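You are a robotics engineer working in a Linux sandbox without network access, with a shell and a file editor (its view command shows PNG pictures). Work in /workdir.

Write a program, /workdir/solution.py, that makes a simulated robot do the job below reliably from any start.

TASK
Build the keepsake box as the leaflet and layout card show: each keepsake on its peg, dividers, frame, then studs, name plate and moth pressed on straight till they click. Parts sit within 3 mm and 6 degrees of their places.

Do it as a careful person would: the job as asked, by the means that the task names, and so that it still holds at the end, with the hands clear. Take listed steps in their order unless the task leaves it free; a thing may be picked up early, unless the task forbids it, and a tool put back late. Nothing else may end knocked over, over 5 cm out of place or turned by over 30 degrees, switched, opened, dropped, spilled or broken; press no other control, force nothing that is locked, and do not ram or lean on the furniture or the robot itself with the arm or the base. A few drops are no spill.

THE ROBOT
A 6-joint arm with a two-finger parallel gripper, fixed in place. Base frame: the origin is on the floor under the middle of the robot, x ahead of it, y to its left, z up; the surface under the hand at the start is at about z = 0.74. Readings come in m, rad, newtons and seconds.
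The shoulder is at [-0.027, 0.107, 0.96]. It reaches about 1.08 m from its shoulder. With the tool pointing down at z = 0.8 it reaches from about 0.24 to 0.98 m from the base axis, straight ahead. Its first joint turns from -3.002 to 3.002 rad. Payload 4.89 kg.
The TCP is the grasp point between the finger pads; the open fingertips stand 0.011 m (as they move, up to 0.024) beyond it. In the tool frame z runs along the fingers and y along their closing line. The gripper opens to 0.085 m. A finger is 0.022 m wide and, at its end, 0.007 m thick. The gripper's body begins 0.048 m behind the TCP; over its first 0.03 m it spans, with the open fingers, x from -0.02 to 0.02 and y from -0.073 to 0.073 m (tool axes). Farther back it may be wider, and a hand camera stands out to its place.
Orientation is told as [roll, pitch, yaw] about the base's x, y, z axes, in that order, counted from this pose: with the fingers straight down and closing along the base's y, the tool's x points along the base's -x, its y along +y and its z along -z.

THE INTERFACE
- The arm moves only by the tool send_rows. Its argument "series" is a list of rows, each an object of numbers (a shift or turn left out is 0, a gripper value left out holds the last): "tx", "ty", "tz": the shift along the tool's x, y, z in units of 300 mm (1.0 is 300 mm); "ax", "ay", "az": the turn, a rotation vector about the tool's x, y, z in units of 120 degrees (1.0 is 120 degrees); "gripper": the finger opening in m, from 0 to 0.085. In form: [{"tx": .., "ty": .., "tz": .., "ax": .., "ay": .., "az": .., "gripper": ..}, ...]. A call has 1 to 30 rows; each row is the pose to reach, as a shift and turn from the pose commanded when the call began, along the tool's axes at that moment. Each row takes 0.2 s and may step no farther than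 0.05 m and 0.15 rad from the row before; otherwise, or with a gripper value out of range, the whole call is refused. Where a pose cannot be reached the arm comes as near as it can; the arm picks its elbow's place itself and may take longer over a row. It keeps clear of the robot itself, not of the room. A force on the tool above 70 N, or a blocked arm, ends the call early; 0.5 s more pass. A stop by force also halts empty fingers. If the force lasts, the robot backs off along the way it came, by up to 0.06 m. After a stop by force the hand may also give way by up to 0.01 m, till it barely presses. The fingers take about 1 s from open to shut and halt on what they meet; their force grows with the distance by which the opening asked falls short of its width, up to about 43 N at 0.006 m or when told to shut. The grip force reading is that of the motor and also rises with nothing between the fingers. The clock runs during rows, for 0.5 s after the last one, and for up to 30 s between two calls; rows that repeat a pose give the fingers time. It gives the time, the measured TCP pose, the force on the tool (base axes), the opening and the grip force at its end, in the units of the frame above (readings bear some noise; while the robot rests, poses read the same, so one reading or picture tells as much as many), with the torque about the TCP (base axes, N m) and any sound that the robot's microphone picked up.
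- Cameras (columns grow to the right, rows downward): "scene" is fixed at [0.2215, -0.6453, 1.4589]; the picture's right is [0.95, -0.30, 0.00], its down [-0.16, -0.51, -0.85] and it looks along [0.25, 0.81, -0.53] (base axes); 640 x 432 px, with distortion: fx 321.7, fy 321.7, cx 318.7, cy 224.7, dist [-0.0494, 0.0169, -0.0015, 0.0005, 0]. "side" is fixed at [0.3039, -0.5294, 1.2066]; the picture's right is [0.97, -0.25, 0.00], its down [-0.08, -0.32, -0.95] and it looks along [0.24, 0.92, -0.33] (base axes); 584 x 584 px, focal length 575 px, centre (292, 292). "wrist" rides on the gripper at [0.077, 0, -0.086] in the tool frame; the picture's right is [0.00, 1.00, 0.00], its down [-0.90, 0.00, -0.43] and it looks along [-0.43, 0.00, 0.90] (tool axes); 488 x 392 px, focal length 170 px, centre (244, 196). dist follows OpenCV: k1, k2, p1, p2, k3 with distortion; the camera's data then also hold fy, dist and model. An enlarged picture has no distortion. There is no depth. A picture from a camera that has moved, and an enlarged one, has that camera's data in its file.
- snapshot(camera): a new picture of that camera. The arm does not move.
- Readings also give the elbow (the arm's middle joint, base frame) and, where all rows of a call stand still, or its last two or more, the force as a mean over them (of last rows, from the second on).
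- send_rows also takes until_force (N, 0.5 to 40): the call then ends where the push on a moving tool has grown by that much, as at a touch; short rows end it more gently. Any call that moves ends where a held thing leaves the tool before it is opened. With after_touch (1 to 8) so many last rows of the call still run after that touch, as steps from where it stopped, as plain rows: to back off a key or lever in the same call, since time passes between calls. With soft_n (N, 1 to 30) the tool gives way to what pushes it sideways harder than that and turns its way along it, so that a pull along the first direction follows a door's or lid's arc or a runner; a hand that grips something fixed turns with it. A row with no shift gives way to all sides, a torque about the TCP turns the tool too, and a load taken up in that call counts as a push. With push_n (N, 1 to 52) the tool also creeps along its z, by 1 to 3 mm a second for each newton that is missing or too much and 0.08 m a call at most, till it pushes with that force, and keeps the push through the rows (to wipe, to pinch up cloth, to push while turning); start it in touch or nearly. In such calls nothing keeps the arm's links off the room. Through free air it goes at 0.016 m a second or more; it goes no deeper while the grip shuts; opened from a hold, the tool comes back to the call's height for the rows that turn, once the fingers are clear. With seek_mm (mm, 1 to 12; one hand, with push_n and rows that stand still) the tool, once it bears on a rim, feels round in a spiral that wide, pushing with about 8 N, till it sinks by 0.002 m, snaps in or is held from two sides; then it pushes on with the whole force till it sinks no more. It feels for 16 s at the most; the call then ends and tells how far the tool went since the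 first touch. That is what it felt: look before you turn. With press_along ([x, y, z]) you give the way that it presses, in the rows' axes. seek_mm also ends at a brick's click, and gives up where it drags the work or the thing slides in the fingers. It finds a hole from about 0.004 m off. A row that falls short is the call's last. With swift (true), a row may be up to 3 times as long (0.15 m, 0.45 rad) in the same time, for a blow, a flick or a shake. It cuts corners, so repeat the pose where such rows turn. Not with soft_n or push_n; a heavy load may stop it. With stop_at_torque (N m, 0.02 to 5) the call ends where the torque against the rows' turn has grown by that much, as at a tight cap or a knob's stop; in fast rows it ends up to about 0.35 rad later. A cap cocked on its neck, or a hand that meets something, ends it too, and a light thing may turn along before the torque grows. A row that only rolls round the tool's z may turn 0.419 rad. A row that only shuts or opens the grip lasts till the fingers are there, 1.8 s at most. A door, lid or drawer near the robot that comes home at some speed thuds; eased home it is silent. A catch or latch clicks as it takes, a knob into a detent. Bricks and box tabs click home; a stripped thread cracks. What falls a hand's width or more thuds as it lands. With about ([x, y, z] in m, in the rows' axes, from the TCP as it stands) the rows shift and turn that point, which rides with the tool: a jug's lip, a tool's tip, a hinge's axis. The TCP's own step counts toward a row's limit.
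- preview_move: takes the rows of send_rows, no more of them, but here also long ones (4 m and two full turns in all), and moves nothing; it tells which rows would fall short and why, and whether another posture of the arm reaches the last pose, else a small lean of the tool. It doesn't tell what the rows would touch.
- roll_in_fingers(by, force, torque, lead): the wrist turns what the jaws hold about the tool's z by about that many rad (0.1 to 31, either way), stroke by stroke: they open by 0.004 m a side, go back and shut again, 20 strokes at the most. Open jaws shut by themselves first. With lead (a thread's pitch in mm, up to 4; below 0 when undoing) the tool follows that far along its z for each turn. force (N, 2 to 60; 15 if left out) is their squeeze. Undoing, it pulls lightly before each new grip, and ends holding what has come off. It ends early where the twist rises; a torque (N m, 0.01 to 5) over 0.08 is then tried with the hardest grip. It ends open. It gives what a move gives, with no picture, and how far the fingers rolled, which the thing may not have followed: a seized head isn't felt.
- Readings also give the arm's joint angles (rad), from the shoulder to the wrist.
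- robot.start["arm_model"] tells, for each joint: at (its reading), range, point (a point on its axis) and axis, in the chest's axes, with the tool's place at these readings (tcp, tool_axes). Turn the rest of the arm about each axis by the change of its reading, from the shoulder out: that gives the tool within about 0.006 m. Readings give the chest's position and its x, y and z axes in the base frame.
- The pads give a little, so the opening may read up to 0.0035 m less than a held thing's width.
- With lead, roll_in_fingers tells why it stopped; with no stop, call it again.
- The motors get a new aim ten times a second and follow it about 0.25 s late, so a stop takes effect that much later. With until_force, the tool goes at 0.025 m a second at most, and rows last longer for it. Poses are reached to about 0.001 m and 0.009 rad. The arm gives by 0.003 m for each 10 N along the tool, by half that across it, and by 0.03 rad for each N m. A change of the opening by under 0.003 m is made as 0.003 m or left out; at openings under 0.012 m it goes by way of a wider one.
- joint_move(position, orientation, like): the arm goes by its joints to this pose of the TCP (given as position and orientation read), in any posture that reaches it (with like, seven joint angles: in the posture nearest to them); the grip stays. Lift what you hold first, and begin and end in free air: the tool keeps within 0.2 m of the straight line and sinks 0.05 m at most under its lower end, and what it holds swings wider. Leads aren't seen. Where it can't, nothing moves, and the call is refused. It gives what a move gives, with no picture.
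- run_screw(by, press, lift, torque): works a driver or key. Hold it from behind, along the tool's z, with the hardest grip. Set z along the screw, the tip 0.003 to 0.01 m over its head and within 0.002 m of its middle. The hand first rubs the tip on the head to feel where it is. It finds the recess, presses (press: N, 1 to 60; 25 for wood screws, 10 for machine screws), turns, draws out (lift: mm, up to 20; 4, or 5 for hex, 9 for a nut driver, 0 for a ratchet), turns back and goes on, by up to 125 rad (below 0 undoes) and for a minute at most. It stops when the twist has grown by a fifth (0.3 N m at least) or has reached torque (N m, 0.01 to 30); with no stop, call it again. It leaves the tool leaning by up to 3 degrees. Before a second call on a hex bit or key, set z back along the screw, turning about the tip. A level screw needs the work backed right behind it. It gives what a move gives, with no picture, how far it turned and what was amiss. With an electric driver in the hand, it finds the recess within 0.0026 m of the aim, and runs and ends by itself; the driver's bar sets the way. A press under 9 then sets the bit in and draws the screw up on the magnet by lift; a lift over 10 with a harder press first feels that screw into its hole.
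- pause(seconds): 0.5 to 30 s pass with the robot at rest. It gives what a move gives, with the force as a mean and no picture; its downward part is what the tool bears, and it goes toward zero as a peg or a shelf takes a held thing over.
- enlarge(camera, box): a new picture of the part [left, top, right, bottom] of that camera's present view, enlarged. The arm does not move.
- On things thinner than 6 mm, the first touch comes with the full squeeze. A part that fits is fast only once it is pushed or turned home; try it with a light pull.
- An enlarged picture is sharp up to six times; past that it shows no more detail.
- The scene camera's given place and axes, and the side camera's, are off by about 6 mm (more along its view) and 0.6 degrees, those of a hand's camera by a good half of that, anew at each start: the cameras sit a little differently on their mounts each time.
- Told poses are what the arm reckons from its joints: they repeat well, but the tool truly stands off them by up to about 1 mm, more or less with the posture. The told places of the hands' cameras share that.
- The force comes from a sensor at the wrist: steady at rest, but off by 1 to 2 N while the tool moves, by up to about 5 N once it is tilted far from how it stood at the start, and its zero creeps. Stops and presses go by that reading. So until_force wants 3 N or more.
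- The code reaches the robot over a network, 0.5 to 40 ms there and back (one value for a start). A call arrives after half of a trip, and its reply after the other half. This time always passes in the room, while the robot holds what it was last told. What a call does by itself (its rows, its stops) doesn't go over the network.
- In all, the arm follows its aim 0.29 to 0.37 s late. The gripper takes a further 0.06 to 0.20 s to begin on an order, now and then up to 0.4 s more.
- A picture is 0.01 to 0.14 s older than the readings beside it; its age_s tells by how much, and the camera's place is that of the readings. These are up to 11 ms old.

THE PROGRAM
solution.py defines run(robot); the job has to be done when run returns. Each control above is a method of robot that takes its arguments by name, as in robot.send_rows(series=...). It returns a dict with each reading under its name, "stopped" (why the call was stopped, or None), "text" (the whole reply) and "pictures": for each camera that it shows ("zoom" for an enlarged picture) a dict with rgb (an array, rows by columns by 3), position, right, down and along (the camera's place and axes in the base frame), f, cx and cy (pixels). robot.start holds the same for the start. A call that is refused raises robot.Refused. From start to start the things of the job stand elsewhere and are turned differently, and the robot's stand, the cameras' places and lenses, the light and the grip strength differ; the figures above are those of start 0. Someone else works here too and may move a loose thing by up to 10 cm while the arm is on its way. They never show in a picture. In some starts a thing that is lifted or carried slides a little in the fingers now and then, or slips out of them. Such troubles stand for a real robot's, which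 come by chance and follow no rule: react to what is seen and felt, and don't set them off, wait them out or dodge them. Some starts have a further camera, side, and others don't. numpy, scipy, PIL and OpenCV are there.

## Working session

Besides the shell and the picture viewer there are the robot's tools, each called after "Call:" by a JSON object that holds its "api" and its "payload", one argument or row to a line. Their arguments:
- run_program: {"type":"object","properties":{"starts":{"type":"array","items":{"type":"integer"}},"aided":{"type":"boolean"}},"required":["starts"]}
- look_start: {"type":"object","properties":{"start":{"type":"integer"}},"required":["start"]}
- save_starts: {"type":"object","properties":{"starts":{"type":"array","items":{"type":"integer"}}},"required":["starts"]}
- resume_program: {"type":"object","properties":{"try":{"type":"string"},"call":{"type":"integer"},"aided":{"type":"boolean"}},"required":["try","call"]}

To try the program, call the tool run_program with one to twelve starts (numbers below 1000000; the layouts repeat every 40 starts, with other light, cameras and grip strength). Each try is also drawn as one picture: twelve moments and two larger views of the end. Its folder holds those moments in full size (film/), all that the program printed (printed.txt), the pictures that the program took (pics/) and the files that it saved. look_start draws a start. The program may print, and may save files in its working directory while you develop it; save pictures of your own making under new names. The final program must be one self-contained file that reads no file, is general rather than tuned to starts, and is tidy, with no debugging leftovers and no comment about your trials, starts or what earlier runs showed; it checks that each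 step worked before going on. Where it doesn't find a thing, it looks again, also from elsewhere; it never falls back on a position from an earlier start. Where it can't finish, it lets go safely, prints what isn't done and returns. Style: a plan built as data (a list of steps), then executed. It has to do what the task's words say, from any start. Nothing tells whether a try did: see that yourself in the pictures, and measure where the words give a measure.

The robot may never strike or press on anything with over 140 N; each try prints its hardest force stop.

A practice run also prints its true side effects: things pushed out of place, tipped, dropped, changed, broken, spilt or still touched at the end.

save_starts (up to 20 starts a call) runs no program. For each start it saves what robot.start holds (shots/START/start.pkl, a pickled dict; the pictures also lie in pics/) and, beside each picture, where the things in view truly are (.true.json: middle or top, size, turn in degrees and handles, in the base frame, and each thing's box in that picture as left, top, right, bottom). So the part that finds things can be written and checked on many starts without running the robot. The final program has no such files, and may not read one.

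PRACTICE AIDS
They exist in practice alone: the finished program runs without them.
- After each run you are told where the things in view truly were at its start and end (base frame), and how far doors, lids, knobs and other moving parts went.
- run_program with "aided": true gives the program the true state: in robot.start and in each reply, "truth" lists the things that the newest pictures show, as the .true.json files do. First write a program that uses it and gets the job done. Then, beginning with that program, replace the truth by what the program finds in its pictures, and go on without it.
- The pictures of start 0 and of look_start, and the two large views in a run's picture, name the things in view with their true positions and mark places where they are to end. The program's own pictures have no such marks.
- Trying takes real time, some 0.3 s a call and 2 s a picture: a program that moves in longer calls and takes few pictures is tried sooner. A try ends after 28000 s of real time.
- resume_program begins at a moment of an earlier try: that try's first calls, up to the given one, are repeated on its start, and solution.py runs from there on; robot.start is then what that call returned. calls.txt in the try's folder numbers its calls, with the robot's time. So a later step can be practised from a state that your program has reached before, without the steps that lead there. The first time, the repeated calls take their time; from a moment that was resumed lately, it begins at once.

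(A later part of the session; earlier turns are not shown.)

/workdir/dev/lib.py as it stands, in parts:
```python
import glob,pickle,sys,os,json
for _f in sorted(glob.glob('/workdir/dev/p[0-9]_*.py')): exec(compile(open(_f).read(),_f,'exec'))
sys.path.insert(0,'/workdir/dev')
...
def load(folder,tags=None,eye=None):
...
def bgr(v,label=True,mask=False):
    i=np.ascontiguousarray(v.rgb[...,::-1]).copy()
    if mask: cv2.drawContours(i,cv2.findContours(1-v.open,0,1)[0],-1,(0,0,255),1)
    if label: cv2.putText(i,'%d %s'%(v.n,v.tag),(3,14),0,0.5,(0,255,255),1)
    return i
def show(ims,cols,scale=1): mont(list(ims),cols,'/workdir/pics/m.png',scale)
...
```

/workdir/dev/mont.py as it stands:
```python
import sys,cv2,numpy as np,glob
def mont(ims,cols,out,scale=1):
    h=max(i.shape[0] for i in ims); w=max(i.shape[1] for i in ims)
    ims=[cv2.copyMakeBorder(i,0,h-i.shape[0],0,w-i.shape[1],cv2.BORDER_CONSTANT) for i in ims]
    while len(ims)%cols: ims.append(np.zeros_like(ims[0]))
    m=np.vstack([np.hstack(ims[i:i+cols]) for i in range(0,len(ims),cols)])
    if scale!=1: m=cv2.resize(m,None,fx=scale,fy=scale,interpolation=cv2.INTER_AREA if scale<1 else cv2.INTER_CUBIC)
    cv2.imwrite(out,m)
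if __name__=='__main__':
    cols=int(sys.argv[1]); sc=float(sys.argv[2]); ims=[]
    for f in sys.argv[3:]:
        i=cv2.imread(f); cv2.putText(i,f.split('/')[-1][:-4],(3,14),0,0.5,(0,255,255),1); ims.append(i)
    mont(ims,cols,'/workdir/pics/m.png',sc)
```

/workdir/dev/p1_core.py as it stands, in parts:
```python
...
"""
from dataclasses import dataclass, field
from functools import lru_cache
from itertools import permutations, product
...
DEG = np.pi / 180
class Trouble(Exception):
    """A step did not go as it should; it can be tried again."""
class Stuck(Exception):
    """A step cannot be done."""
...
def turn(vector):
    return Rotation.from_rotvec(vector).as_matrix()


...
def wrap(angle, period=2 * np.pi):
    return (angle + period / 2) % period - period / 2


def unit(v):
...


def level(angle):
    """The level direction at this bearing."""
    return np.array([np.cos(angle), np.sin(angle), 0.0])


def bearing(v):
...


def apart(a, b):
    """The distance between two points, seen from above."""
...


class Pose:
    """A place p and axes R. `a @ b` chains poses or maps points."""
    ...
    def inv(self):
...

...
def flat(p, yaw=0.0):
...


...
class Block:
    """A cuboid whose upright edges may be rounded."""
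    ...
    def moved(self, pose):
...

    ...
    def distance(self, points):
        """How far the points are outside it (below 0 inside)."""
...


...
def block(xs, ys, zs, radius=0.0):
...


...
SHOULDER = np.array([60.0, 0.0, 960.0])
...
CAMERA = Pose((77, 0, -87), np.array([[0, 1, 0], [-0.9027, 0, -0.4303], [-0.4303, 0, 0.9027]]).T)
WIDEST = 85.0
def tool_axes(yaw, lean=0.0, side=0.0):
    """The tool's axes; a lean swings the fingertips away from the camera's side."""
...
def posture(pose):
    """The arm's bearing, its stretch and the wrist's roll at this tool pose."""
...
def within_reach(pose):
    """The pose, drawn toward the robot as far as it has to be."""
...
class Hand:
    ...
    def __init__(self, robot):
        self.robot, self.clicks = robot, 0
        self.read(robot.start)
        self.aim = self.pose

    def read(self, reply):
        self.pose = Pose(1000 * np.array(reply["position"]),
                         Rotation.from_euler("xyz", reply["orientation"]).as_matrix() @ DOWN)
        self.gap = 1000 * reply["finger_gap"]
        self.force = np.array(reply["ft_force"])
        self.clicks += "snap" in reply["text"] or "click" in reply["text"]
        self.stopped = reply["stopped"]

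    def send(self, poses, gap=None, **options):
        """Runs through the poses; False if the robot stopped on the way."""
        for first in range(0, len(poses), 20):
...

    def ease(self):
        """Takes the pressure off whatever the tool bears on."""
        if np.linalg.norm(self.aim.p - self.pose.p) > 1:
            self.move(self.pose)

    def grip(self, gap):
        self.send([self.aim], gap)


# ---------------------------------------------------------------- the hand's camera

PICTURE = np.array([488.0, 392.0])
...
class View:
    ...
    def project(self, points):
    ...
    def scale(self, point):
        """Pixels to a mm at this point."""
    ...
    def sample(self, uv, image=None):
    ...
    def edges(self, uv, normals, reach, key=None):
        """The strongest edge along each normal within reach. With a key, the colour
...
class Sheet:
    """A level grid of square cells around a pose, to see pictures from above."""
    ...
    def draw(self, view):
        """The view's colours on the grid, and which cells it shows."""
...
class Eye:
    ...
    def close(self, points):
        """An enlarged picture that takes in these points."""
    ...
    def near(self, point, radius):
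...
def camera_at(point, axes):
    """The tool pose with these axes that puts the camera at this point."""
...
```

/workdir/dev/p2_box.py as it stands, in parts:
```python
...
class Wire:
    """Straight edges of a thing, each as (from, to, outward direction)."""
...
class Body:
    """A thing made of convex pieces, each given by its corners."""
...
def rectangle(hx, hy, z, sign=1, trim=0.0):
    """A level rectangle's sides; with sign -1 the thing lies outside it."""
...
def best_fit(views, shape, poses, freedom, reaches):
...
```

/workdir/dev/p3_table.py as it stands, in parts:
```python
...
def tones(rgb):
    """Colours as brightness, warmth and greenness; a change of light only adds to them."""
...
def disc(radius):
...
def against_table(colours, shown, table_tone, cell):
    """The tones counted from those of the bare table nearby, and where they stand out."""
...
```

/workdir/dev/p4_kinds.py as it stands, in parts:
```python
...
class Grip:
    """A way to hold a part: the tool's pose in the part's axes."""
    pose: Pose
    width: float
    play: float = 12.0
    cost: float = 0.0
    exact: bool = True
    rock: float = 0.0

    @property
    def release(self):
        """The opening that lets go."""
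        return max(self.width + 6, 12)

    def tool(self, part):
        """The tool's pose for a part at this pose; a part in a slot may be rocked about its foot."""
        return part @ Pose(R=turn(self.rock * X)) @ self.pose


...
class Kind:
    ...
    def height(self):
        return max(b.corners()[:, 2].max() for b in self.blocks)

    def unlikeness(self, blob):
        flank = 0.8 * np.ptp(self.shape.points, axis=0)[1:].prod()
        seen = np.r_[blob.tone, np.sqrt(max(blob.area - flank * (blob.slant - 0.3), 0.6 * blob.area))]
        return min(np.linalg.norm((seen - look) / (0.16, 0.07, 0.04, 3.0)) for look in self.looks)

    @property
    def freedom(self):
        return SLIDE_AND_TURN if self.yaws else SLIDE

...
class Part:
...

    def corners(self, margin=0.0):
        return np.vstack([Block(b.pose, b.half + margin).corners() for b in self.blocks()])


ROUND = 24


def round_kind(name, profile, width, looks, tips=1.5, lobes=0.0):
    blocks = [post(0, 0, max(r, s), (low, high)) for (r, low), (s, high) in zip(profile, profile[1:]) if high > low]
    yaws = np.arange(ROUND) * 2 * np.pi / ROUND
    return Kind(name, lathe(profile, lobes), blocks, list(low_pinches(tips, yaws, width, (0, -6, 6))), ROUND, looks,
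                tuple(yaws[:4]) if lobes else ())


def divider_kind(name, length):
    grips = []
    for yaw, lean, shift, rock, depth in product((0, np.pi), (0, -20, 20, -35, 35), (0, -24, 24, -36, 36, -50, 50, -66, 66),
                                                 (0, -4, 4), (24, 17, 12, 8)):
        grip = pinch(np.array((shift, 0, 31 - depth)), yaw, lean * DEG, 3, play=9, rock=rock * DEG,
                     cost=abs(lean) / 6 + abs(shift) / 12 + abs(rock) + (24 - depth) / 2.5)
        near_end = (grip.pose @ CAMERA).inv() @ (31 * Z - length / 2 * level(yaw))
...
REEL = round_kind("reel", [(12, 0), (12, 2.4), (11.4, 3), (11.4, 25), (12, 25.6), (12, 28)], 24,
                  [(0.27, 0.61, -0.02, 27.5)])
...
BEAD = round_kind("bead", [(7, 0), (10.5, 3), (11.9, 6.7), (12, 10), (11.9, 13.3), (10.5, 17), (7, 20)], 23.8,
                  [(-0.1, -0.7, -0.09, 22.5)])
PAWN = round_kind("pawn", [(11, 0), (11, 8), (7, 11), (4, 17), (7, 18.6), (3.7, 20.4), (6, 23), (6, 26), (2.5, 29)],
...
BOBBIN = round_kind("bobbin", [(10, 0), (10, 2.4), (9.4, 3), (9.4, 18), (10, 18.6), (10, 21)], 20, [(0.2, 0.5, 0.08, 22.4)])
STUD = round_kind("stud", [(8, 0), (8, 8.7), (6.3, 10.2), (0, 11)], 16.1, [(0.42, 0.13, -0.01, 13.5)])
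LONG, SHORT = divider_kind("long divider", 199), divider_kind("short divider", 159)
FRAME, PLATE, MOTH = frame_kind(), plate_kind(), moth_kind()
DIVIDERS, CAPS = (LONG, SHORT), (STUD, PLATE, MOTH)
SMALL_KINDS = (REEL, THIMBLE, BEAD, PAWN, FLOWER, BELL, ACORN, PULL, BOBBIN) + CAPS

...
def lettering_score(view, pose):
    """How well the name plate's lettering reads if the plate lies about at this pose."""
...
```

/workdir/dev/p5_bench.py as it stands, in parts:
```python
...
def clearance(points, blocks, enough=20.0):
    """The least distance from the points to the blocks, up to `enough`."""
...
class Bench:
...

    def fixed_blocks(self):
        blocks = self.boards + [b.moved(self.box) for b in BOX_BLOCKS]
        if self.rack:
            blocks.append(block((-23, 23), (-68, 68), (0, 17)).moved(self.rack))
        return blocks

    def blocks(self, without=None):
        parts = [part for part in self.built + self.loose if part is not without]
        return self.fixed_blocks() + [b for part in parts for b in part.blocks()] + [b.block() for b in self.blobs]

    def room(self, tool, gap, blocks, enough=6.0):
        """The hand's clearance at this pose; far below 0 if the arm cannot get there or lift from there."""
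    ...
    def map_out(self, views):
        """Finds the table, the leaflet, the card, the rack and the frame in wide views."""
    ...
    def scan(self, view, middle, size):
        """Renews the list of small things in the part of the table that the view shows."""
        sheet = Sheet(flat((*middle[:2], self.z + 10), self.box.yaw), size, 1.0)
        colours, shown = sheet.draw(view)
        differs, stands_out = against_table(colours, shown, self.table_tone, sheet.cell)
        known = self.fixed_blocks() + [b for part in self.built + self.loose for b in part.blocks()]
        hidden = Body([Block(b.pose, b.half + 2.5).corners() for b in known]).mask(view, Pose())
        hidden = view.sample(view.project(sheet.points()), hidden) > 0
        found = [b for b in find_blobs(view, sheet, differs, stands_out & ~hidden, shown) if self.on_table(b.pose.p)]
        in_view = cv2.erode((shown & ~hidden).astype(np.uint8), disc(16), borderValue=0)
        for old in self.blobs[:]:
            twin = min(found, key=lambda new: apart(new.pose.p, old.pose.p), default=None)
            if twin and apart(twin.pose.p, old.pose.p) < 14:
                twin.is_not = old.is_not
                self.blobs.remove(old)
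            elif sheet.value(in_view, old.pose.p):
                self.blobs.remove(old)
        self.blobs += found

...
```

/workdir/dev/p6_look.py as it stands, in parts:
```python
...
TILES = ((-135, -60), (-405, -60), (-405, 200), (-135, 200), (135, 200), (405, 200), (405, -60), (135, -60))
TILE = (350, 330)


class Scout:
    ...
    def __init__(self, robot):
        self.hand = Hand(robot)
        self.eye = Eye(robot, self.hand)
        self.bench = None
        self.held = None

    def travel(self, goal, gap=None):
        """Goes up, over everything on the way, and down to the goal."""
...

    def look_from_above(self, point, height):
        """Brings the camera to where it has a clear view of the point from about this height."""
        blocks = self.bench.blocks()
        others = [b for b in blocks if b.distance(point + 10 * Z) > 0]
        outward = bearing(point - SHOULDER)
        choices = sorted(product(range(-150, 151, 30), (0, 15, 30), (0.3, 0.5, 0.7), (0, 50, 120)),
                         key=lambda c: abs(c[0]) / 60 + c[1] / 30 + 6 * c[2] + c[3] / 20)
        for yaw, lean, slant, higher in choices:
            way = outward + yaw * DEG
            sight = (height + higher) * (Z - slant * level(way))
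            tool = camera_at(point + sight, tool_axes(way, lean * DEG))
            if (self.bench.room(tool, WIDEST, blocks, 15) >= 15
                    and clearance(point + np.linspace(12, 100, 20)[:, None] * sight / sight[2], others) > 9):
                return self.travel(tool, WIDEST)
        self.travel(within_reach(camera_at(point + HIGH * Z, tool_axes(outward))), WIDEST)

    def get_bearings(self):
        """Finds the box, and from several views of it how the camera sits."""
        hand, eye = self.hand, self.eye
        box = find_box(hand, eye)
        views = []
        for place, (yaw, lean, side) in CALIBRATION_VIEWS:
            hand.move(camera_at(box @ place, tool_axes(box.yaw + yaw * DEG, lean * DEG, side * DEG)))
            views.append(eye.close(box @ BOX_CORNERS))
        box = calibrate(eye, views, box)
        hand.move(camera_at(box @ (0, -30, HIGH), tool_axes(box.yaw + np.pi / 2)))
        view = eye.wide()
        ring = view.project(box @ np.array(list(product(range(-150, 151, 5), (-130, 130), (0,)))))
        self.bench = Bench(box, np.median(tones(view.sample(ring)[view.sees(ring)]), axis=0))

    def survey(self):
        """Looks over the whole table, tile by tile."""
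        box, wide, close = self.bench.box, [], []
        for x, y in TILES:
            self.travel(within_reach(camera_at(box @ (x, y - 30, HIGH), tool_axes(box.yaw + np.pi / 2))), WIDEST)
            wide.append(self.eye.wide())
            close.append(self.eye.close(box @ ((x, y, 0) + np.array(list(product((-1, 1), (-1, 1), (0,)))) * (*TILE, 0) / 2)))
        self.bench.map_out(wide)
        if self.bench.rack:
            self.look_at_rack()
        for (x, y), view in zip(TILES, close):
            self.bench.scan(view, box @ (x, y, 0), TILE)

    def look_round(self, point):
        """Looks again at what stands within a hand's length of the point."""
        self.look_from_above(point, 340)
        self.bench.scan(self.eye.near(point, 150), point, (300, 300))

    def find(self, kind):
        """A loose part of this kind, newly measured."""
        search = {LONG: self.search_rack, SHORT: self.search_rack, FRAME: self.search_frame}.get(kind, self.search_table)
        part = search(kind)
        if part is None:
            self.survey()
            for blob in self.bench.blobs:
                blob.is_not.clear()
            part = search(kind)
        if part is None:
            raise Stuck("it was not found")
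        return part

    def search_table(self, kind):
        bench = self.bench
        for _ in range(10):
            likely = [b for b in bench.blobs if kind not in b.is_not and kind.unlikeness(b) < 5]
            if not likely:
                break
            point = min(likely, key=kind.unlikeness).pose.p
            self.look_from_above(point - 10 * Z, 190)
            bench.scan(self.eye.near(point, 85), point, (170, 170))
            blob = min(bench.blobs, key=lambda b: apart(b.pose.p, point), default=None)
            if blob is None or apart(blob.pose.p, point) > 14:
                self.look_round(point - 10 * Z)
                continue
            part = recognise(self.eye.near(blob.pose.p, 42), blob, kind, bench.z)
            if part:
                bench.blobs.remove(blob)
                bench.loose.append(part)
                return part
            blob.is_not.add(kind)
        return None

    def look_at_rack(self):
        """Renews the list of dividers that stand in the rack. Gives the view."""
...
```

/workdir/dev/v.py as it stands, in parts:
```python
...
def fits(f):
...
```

```bash
cd /workdir/dev; cp -r /workdir/dev /tmp/dev_before_recovery; python3 - <<'E'
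import re
def sub(f,a,b,n=1):
    s=open(f).read(); assert a in s,(f,a); open(f,'w').write(s.replace(a,b,n))
# ---- core
sub('p1_core.py','from dataclasses import dataclass, field\n','from dataclasses import dataclass, field, replace\n')
sub('p1_core.py','''    @property
    def yaw(self):
        return bearing(self.R[:, 0])
''','''    @property
    def yaw(self):
        return bearing(self.R[:, 0])

    @property
    def tilt(self):
        return np.arccos(np.clip(self.R[2, 2], -1, 1))
''')
sub('p1_core.py','''        self.robot, self.clicks = robot, 0
''','''        self.robot, self.clicks, self.holding = robot, 0, False
''')
sub('p1_core.py','''        self.stopped = reply["stopped"]
''','''        self.stopped = reply["stopped"]
        if self.holding and (self.gap < 1.2 or "left the tool" in reply["text"]):
            self.holding, self.stopped = False, "the part slipped out"
''')
sub('p1_core.py','''    def ease(self):''','''    def seek(self):
        """Feels round in a small spiral till what the tool bears on lets it sink."""
        held = self.holding
        self.read(self.robot.send_rows(series=[{"tz": 0.0}] * 5, push_n=8, seek_mm=3))
        self.aim = self.pose
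        if held and not self.holding:
            raise Trouble(self.stopped)

    def ease(self):''')
sub('p1_core.py','''    def grip(self, gap):
        self.send([self.aim], gap)
''','''    def grip(self, gap):
        """Opens the fingers to this gap; with 0 they shut on what is between them."""
        self.holding = False
        self.send([self.aim], gap)
        self.holding = gap == 0 and self.gap > 2
''')
# ---- kinds
sub('p4_kinds.py','''    rock: float = 0.0

''','''    rock: float = 0.0
    down: np.ndarray = None

''')
sub('p4_kinds.py','''    """A way to hold a part: the tool's pose in the part's axes."""''','''    """A way to hold a part: the tool's pose in the part's axes. Only an exact grip is fit for
    building; `down` gives the tool's axes for putting the part down, if they are to differ."""''')
sub('p4_kinds.py','''        return max(b.corners()[:, 2].max() for b in self.blocks)
''','''        return max(b.corners()[:, 2].max() for b in self.blocks)

    @property
    def middle(self):
        return self.height / 2 * Z

    @property
    def is_round(self):
        return self.turns == ROUND
''')
sub('p4_kinds.py','''    def corners(self, margin=0.0):
        return np.vstack([Block(b.pose, b.half + margin).corners() for b in self.blocks()])
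''','''    def corners(self, margin=0.0):
        return np.vstack([Block(b.pose, b.half + margin).corners() for b in self.blocks()])

    def points(self):
        return self.pose @ self.kind.shape.points

    @property
    def middle(self):
        return self.pose @ self.kind.middle

    def turned(self, vector):
        """The part turned about its middle, in its own axes."""
        return Part(self.kind, self.pose @ Pose(self.kind.middle, turn(vector)) @ Pose(-self.kind.middle))

    def sits_at(self, seat):
        """Whether it is at the seat, in one of the ways that it fits."""
        return (apart(self.pose.p, seat.p) < 2.5 and abs(self.pose.p[2] - seat.p[2]) < 3
                and self.pose.tilt < (14 if self.kind.is_round else 4) * DEG
                and (self.kind.is_round or abs(wrap(self.pose.yaw - seat.yaw, 2 * np.pi / self.kind.turns)) < 5 * DEG))
''')
sub('p4_kinds.py','''[(-0.1, -0.7, -0.09, 22.5)]''','''[(-0.1, -0.7, -0.09, 22.5), (0, -0.4, -0.07, 23.5)]''')
sub('p4_kinds.py','''SMALL_KINDS = (REEL''','''REVERSIBLE = (REEL, BEAD, BOBBIN, FRAME)
SMALL_KINDS = (REEL''')
# ---- look
s=open('p6_look.py').read()
a=s.index('    def look_from_above'); b=s.index('    def get_bearings')
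s=s[:a]+'''    def vantages(self, point, height, margin):
        """Tool poses from which the camera sees the point from about this height, the plainest first."""
        blocks = self.bench.blocks()
        others = [b for b in blocks if b.distance(point + 10 * Z) > 0]
        outward = bearing(point - SHOULDER)
        choices = sorted(product(range(-150, 151, 30), (0, 15, 30), (0.3, 0.5, 0.7), (0, 50, 120)),
                         key=lambda c: abs(c[0]) / 60 + c[1] / 30 + 6 * c[2] + c[3] / 20)
        for yaw, lean, slant, higher in choices:
            way = outward + yaw * DEG
            sight = (height + higher) * (Z - slant * level(way))
            tool = camera_at(point + sight, tool_axes(way, lean * DEG))
            if (clearance(point + np.linspace(12, 100, 20)[:, None] * sight / sight[2], others) > margin
                    and self.bench.room(tool, WIDEST, blocks, 15) >= 15):
                yield tool
        yield within_reach(camera_at(point + HIGH * Z, tool_axes(outward)))

    def look_from_above(self, point, height):
        self.travel(next(self.vantages(point, height, 9)), WIDEST)

    def look_all_round(self, point, height, radius):
        """Four views of the point from directions that lie far apart."""
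        tools = list(self.vantages(point, height, 2))
        sights = unit(np.array([tool @ CAMERA.p for tool in tools]) - point)
        chosen = [0]
        for _ in range(3):
            spread = np.linalg.norm(sights[:, None] - sights[chosen], axis=2).min(1)
            chosen.append(np.argmax(spread - np.linspace(0, 0.25, len(tools))))
        views = []
        for i in sorted(set(chosen), key=lambda i: posture(tools[i])[2]):
            self.travel(tools[i], WIDEST)
            views.append(self.eye.near(point + 10 * Z, radius))
        return views

    def record(self, middle, size):
        """Takes a picture of a patch of the table from straight above it."""
        box = self.bench.box
        self.travel(within_reach(camera_at(middle + box.R @ (0, -30, HIGH), tool_axes(box.yaw + np.pi / 2))), WIDEST)
        sheet = Sheet(Pose(middle + 10 * Z, box.R), size, 1.0)
        return Record(sheet, self.eye.close(sheet.pose @ (np.array(list(product((-1, 1), (-1, 1), (0,)))) * (*size, 0) / 2)))

    def record_box(self):
        self.box_record = self.record(self.bench.box.p, BOX_PATCH)

'''+s[b:]
a=s.index('    def survey'); b=s.index('    def look_round')
s=s[:a]+'''    def survey(self):
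        """Looks over the whole table, tile by tile."""
        records, wide = [], []
        for x, y in TILES:
            records.append(self.record(self.bench.box @ (x, y, 0), TILE))
            wide.append(self.eye.wide())
        self.bench.map_out(wide)
        if self.bench.rack:
            self.look_at_rack()
        for record in records:
            self.bench.scan(record.view, record.sheet.pose.p, TILE)
        self.tile_records = self.tile_records or records

'''+s[b:]
a=s.index('    def find(self'); b=s.index('    def search_table')
s=s[:a]+s[b:]
s=s.replace('''TILE = (350, 330)
''','''TILE, BOX_PATCH = (350, 330), (290, 250)


@dataclass
class Record:
    """How a patch of the table looked, to tell later on what has changed there."""
    sheet: Sheet
    view: View
''').replace('''        self.bench = None
        self.held = None
''','''        self.bench = self.held = self.box_record = self.tile_records = None
''')
open('p6_look.py','w').write(s)
E
cat > p6_search.py <<'E'
# ---------------------------------------------------------------- finding a part that has gone astray

HOLE = Wire([(2.9 * level(a), 2.9 * level(a + np.pi / 6), -level(a + np.pi / 12)) for a in np.arange(12) * np.pi / 6],
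            key=(1, 1, 1))


def changes(before, after, table_tone):
    """The middles of the small patches in which something has appeared since the earlier record."""
    sheet = before.sheet
    (old, seen), (new, shown) = sheet.draw(before.view), sheet.draw(after.view)
    _, stands_out = against_table(new, shown, table_tone, sheet.cell)
    old, new, shown = tones(old), tones(new), shown & seen
    new -= np.median((new - old)[shown], axis=0)
    differs = np.linalg.norm(np.maximum(0, np.maximum(new - cv2.dilate(old, disc(1)), cv2.erode(old, disc(1)) - new))
                             / (0.14, 0.07, 0.05), axis=2)
    mask = cv2.morphologyEx((shown & stands_out & (differs > 1)).astype(np.uint8), cv2.MORPH_OPEN, disc(1))
    count, labels, stats, _ = cv2.connectedComponentsWithStats(cv2.morphologyEx(mask, cv2.MORPH_CLOSE, disc(3)))
    middles = []
    for i in range(1, count):
        if 50 < stats[i, cv2.CC_STAT_AREA] < 3000:
            rows, columns = np.nonzero(labels == i)
            middles.append(np.average(sheet.point(columns, rows), 0, np.minimum(differs[rows, columns], 4) ** 2))
    return middles


def edge_maps(view, reach):
    """For eight directions, one under the other: how clear an edge lies across it within reach of each pixel."""
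    gx, gy = (cv2.Sobel(view.smooth, -1, *order) / 8 for order in ((1, 0), (0, 1)))
    slopes = np.array([np.linalg.norm(gx * np.cos(a) + gy * np.sin(a), axis=2) for a in np.arange(8) * np.pi / 8], np.float32)
    clear = np.maximum(slopes - 1.5 * np.roll(slopes, 4, 0), 0)
    return np.vstack([cv2.GaussianBlur(cv2.dilate(c / (c + 3), disc(reach)) * view.open, (0, 0), reach / 2) for c in clear])


def comb(views, kind, middles):
    """Tries a small part in every attitude with its middle at each of these points. Gives the
    poses whose outlines meet the most edges."""
    centre = middles.mean(0)
    rolls = np.arange(0, 181 if kind.is_round or kind is PLATE else 360, 22.5)
    pitches = (0,) if kind.is_round else (0, -18, 18) if kind is PLATE else (0, -35, 35)
    attitudes = [(roll, pitch, yaw) for roll, pitch, yaw in product(rolls, pitches, range(0, 360, 10 if kind is PLATE else 20))
                 if not (kind.is_round and roll % 180 == 0 and yaw > 40 or kind is PLATE and yaw >= 180)]
    outline = Body(kind.shape.pieces, pitch=2.0)
    seen = [(view, edge_maps(view, 1.2 * view.scale(centre)), view.project(middles),
             np.array([view.scale(p) for p in middles]) / view.scale(centre)) for view in views]
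    found = []
    for R in Rotation.from_euler("xyz", attitudes, degrees=True).as_matrix():
        pose, score = Pose(centre - R @ kind.middle, R), 0
        for view, maps, places, sizes in seen:
            points, normals = outline.outline(view, pose)
            offsets = view.project(pose @ points) - view.project(centre)
            uv = np.clip(places[:, None] + sizes[:, None, None] * offsets, 0, PICTURE - 1).astype(np.float32)
            uv[..., 1] += np.round(np.arctan2(normals[:, 1], normals[:, 0]) * 8 / np.pi) % 8 * PICTURE[1]
            score = score + cv2.remap(maps, uv, None, cv2.INTER_NEAREST).mean(1)
        found.append((score.max(), pose + (middles[score.argmax()] - centre)))
    return [pose for _, pose in sorted(found, key=lambda f: -f[0])[:24]]


def marks(views, part):
    """How far the hole underneath, and any lettering on top, are seen where they should be."""
    total = 0.0
    facing = [(part.pose.R[:, 2] @ unit(view.pose.p - part.middle), view) for view in views]
    below = [view for towards, view in facing if towards < -0.3]
    if below:
        total += fit(below, HOLE, part.pose, FREE[:3], (1.0, 0.6))[1] - 0.45
    if part.kind is PLATE:
        total += 2 * max((lettering_score(view, part.pose) - 0.45 for towards, view in facing if towards > 0.3), default=0)
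    return total


def locate_small(views, kind, middles, bench):
    """The likeliest pose of a small part whose middle is at one of these points, and the share that fits."""
    supports = bench.fixed_blocks() + [b for part in bench.built + bench.loose for b in part.blocks()]
    found = []
    for start in comb(views, kind, middles):
        pose, share = fit(views, kind.shape, start, FREE, (2.5, 1.5, 1.0, 0.7))
        part = Part(kind, pose)
        flips = [np.pi * axis for axis in (X, Y, Z)] if kind is PLATE else [np.pi * X] * (kind is STUD)
        for way in [part] + [part.turned(flip) for flip in flips]:
            if way is not part and kind is STUD:
                way.pose, share = fit(views, kind.shape, way.pose, FREE, (2.5, 1.0, 0.7))
            points = way.points()
            afloat = min(points[:, 2].min() - bench.z, max(0.0, clearance(points, supports) - 1))
            found.append((share + 0.25 * marks(views, way) - 0.03 * np.clip(abs(afloat) - 0.8, 0, 8), way))
    score, part = max(found, key=lambda f: f[0])
    return part, score


def hue_map(view, kind, bench):
    """1 where the view shows the hue of a big part that nothing known explains, -1 where it shows another."""
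    warmth, green = np.moveaxis(tones(view.smooth)[..., 1:] - bench.table_tone[1:], -1, 0)
    like = (warmth < -0.08) & (green > 0.12) if kind is FRAME else (warmth > 0.3) & (green < -0.02)
    known = [b for part in bench.built + bench.loose for b in part.blocks()] + bench.rack_blocks()
    explained = Body([Block(b.pose, b.half + 1.0).corners() for b in known]).mask(view, Pose())
    return (np.where(like, 1.0 - 0.9 * explained, -0.7) * view.open).astype(np.float32)


def locate_big(views, kind, point, bench):
    """The likeliest pose of a divider or the frame near the point, and the share that fits."""
    if kind is FRAME:
        points = Wire(rectangle(105, 85, 6) + rectangle(95, 75, 6), pitch=22).points
        normal, spread, steps = Z, (0.3, 0.3), (0.06, 0.06, 0.1)
    else:
        half = kind.blocks[0].half[0]
        points = np.array(list(product(np.linspace(4 - half, half - 4, 16), (0,), (-12, -4, 4, 12))))
        normal, spread, steps = Y, (np.pi / 2, 0.25), (0.3, 0.06, 0.1)
    maps = [cv2.GaussianBlur(hue_map(view, kind, bench), (0, 0), 2.5 * view.scale(point)) for view in views]

    def score(trials):
        axes = Rotation.from_euler("xyz", trials[:, 3:]).as_matrix()
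        placed = trials[:, None, :3] + points @ axes.transpose(0, 2, 1)
        total = -0.1 * np.maximum(bench.z - placed[..., 2].min(1), 0)
        for view, image in zip(views, maps):
            sight = view.pose.p - trials[:, :3]
            area = (np.abs((axes @ normal * unit(sight)).sum(1)) + 0.1) * 300 ** 2 / (sight ** 2).sum(1)
            total += area * view.sample(view.project(placed), image).mean(1)
        return total

    random, found = np.random.default_rng(0), []
    for _ in range(4):
        trials = np.r_[point[:2], bench.z + 35, 0, 0, 0] + random.uniform(-1, 1, (24000, 6)) * (120, 120, 35, *spread, np.pi / 2)
        for size in 0.75 ** np.arange(12):
            best = trials[np.argsort(-score(trials))[:60]]
            trials = np.r_[best, best.repeat(40, 0) + size * random.normal(size=(2400, 6)) * (14, 14, 10, *steps)]
        R = Rotation.from_euler("xyz", best[0, 3:]).as_matrix()
        pose = Pose(best[0, :3] - R @ kind.middle, R)
        found.append(best_fit(views, kind.shape, [pose + k * Z for k in (0, -3, 3)], FREE, (4, 2.5, 1.5, 0.8)))
    pose, share = max(found, key=lambda f: f[1])
    part = Part(kind, pose)
    if kind in DIVIDERS:
        part = max(part, part.turned(np.pi * X), key=lambda way: slot_contrast(views, way))
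    return part, share


def slot_contrast(views, part):
    """How plainly a divider's two slots show where they should be."""
    offset, heights = (32.2, (19, 29)) if part.kind is LONG else (25.5, (2, 12))
    spots = np.array(list(product((-offset, offset), (0,), np.linspace(*heights, 5))))
    total = 0.0
    for view in views:
        if abs(part.pose.R[:, 1] @ unit(view.pose.p - part.middle)) > 0.4:
            line = [tones(view.sample(view.project(part.pose @ (spots + d * X)))) for d in range(-7, 8)]
            total += np.linalg.norm(np.array(line[5:10]) - (line[0] + line[-1]) / 2, axis=2).mean(1).max()
    return total + 0.05 * part.pose.R[2, 2]


class Finder(Scout):
    """Finds loose parts. `astray` is where the part in work was last had, if it has got away."""

    def __init__(self, robot):
        super().__init__(robot)
        self.astray = None

    def find(self, kind):
        """A loose part of this kind, newly measured."""
        usual = self.search_table if kind in SMALL_KINDS else self.search_frame if kind is FRAME else self.search_rack
        part = self.astray is not None and self.search_near(kind, self.astray, 130) or usual(kind)
        if not part:
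            self.survey()
            for blob in self.bench.blobs:
                blob.is_not.clear()
            part = usual(kind) or self.search_everywhere(kind)
        if not part:
            raise Stuck("it was not found")
        return part

    def search_near(self, kind, point, radius):
        """Examines what has newly come to lie within about this distance of the point."""
        if kind not in SMALL_KINDS:
            return self.examine_big(kind, point)
        leads, box = [], self.bench.box
        for before in [self.box_record] + self.tile_records:
            sheet = before.sheet
            if np.linalg.norm(np.maximum(np.abs(sheet.pose.inv() @ point)[:2] - np.array(sheet.size) / 2 + 30, 0)) < radius:
                after = self.record(sheet.pose.p - 10 * Z, sheet.size)
                for middle in changes(before, after, self.bench.table_tone):
                    in_box = (np.abs(box.inv() @ middle)[:2] < np.array(BOX_PATCH) / 2 - 15).all()
                    if in_box == (before is self.box_record) and all(apart(middle, other) > 12 for other, _ in leads):
                        leads.append((middle, after.view))
        for middle, view in sorted(leads, key=lambda lead: apart(lead[0], point))[:5]:
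            part = self.examine_small(kind, middle, view.pose.p)
            if part:
                return part
        return None

    def search_everywhere(self, kind):
        bench = self.bench
        if kind in SMALL_KINDS:
            tries = (self.examine_small(kind, blob.pose.p, blob.pose.p + HIGH * Z)
                     for blob in sorted(bench.blobs, key=kind.unlikeness)[:6])
            return self.search_near(kind, bench.box.p, 2000) or next(filter(None, tries), None)
        places = [bench.box.p] + [bench.box @ (x, y, 0) for x, y in TILES]
        return next(filter(None, (self.examine_big(kind, place) for place in places)), None)

    def examine_small(self, kind, lead, camera):
        """Looks from all sides for a small part on the line from the camera through the lead."""
        bench = self.bench
        known = bench.fixed_blocks() + [b for part in bench.built + bench.loose for b in part.blocks()]
        line = lead + (np.arange(4, 80, 2)[:, None] + bench.z - lead[2]) * (camera - lead) / (camera - lead)[2]
        middles = (line[:, None] + np.array(list(product(range(-12, 13, 2), range(-12, 13, 2), (0,))))).reshape(-1, 3)
        gaps = np.min([middles[:, 2] - bench.z] + [b.distance(middles) for b in known], 0)
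        middles = middles[(gaps > 1) & (gaps < 17)]
        views = self.look_all_round(np.median(middles, 0) - 10 * Z, 190, 48)
        part, score = locate_small(views, kind, middles, bench)
        return self.take_note(part) if score > 0.45 else None

    def examine_big(self, kind, point):
        point = np.r_[point[:2], self.bench.z + 15]
        part, share = locate_big(self.look_all_round(point, 330, 190), kind, point, self.bench)
        return self.take_note(part) if share > 0.35 else None

    def take_note(self, part):
        """Lists a part that was found astray, and renews what is known of its neighbours."""
        bench = self.bench
        if part.kind in REVERSIBLE and part.pose.tilt > np.pi / 2:
            part = part.turned(np.pi * X)
        if part.kind not in DIVIDERS and abs(part.pose.p[2] - bench.z) < 2 and part.pose.tilt < (
                3 if part.kind is FRAME else 14) * DEG:
            part.pose = flat((*part.middle[:2], bench.z), part.pose.yaw)
        bench.loose.append(part)
        bench.blobs = [blob for blob in bench.blobs if blob.block().distance(part.middle) > 0]
        self.look_round(np.r_[part.middle[:2], bench.z])
        return part


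E
python3 - <<'E'
def sub(f,a,b,n=1):
    s=open(f).read(); assert a in s,(f,a); open(f,'w').write(s.replace(a,b,n))
import os; os.chdir('/workdir/dev')
sub('p5_bench.py','''    def fixed_blocks(self):
        blocks = self.boards + [b.moved(self.box) for b in BOX_BLOCKS]
        if self.rack:
            blocks.append(block((-23, 23), (-68, 68), (0, 17)).moved(self.rack))
        return blocks

    def blocks(self, without=None):
        parts = [part for part in self.built + self.loose if part is not without]
        return self.fixed_blocks() + [b for part in parts for b in part.blocks()] + [b.block() for b in self.blobs]
''','''    def rack_blocks(self):
        return [block((-23, 23), (-68, 68), (0, 17)).moved(self.rack)] if self.rack else []

    def known_blocks(self, without=None):
        parts = [b for part in self.built + self.loose if part is not without for b in part.blocks()]
        return self.boards + [b.moved(self.box) for b in BOX_BLOCKS] + self.rack_blocks() + parts

    def blocks(self, without=None):
        return self.known_blocks(without) + [b.block() for b in self.blobs]
''')
sub('p5_bench.py','''        known = self.fixed_blocks() + [b for part in self.built + self.loose for b in part.blocks()]
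        hidden = Body([Block(b.pose, b.half + 2.5).corners() for b in known]).mask(view, Pose())''','''        hidden = Body([Block(b.pose, b.half + 2.5).corners() for b in self.known_blocks()]).mask(view, Pose())''')
sub('p6_search.py','''    supports = bench.fixed_blocks() + [b for part in bench.built + bench.loose for b in part.blocks()]
''','''    supports = bench.known_blocks()
''')
sub('p6_search.py','''        known = bench.fixed_blocks() + [b for part in bench.built + bench.loose for b in part.blocks()]
        line''','''        line''')
sub('p6_search.py','for b in known], 0)','for b in bench.known_blocks()], 0)')
E
cat > /tmp/a.py <<'E'
exec(open('/workdir/dev/lib.py').read())
ims=[]
for r in ('023_start0','023_start1','023_start4','023_start7','023_start8','023_start9'):
    f='/workdir/runs/'+r; tone=pickle.load(open(f+'/box2.pkl','rb'))['tone']
    V=load(f,lambda n,t:'rack' in t or 'rest_on_rim' in t or 'lay_on' in t)
    for v in (V[0],[v for v in V if 'lay_on' in v.tag][0]):
        w,g=np.moveaxis(tones(v.smooth)[...,1:]-tone[1:],-1,0)
        im=bgr(v); m=im.copy(); m[(w>0.3)&(g<-0.02)]=(0,0,255); m[(w<-0.08)&(g>0.12)]=(255,255,0); ims.append(m)
show(ims,6,0.55)
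E
python3 /tmp/a.py
```

```text
(no output)
```

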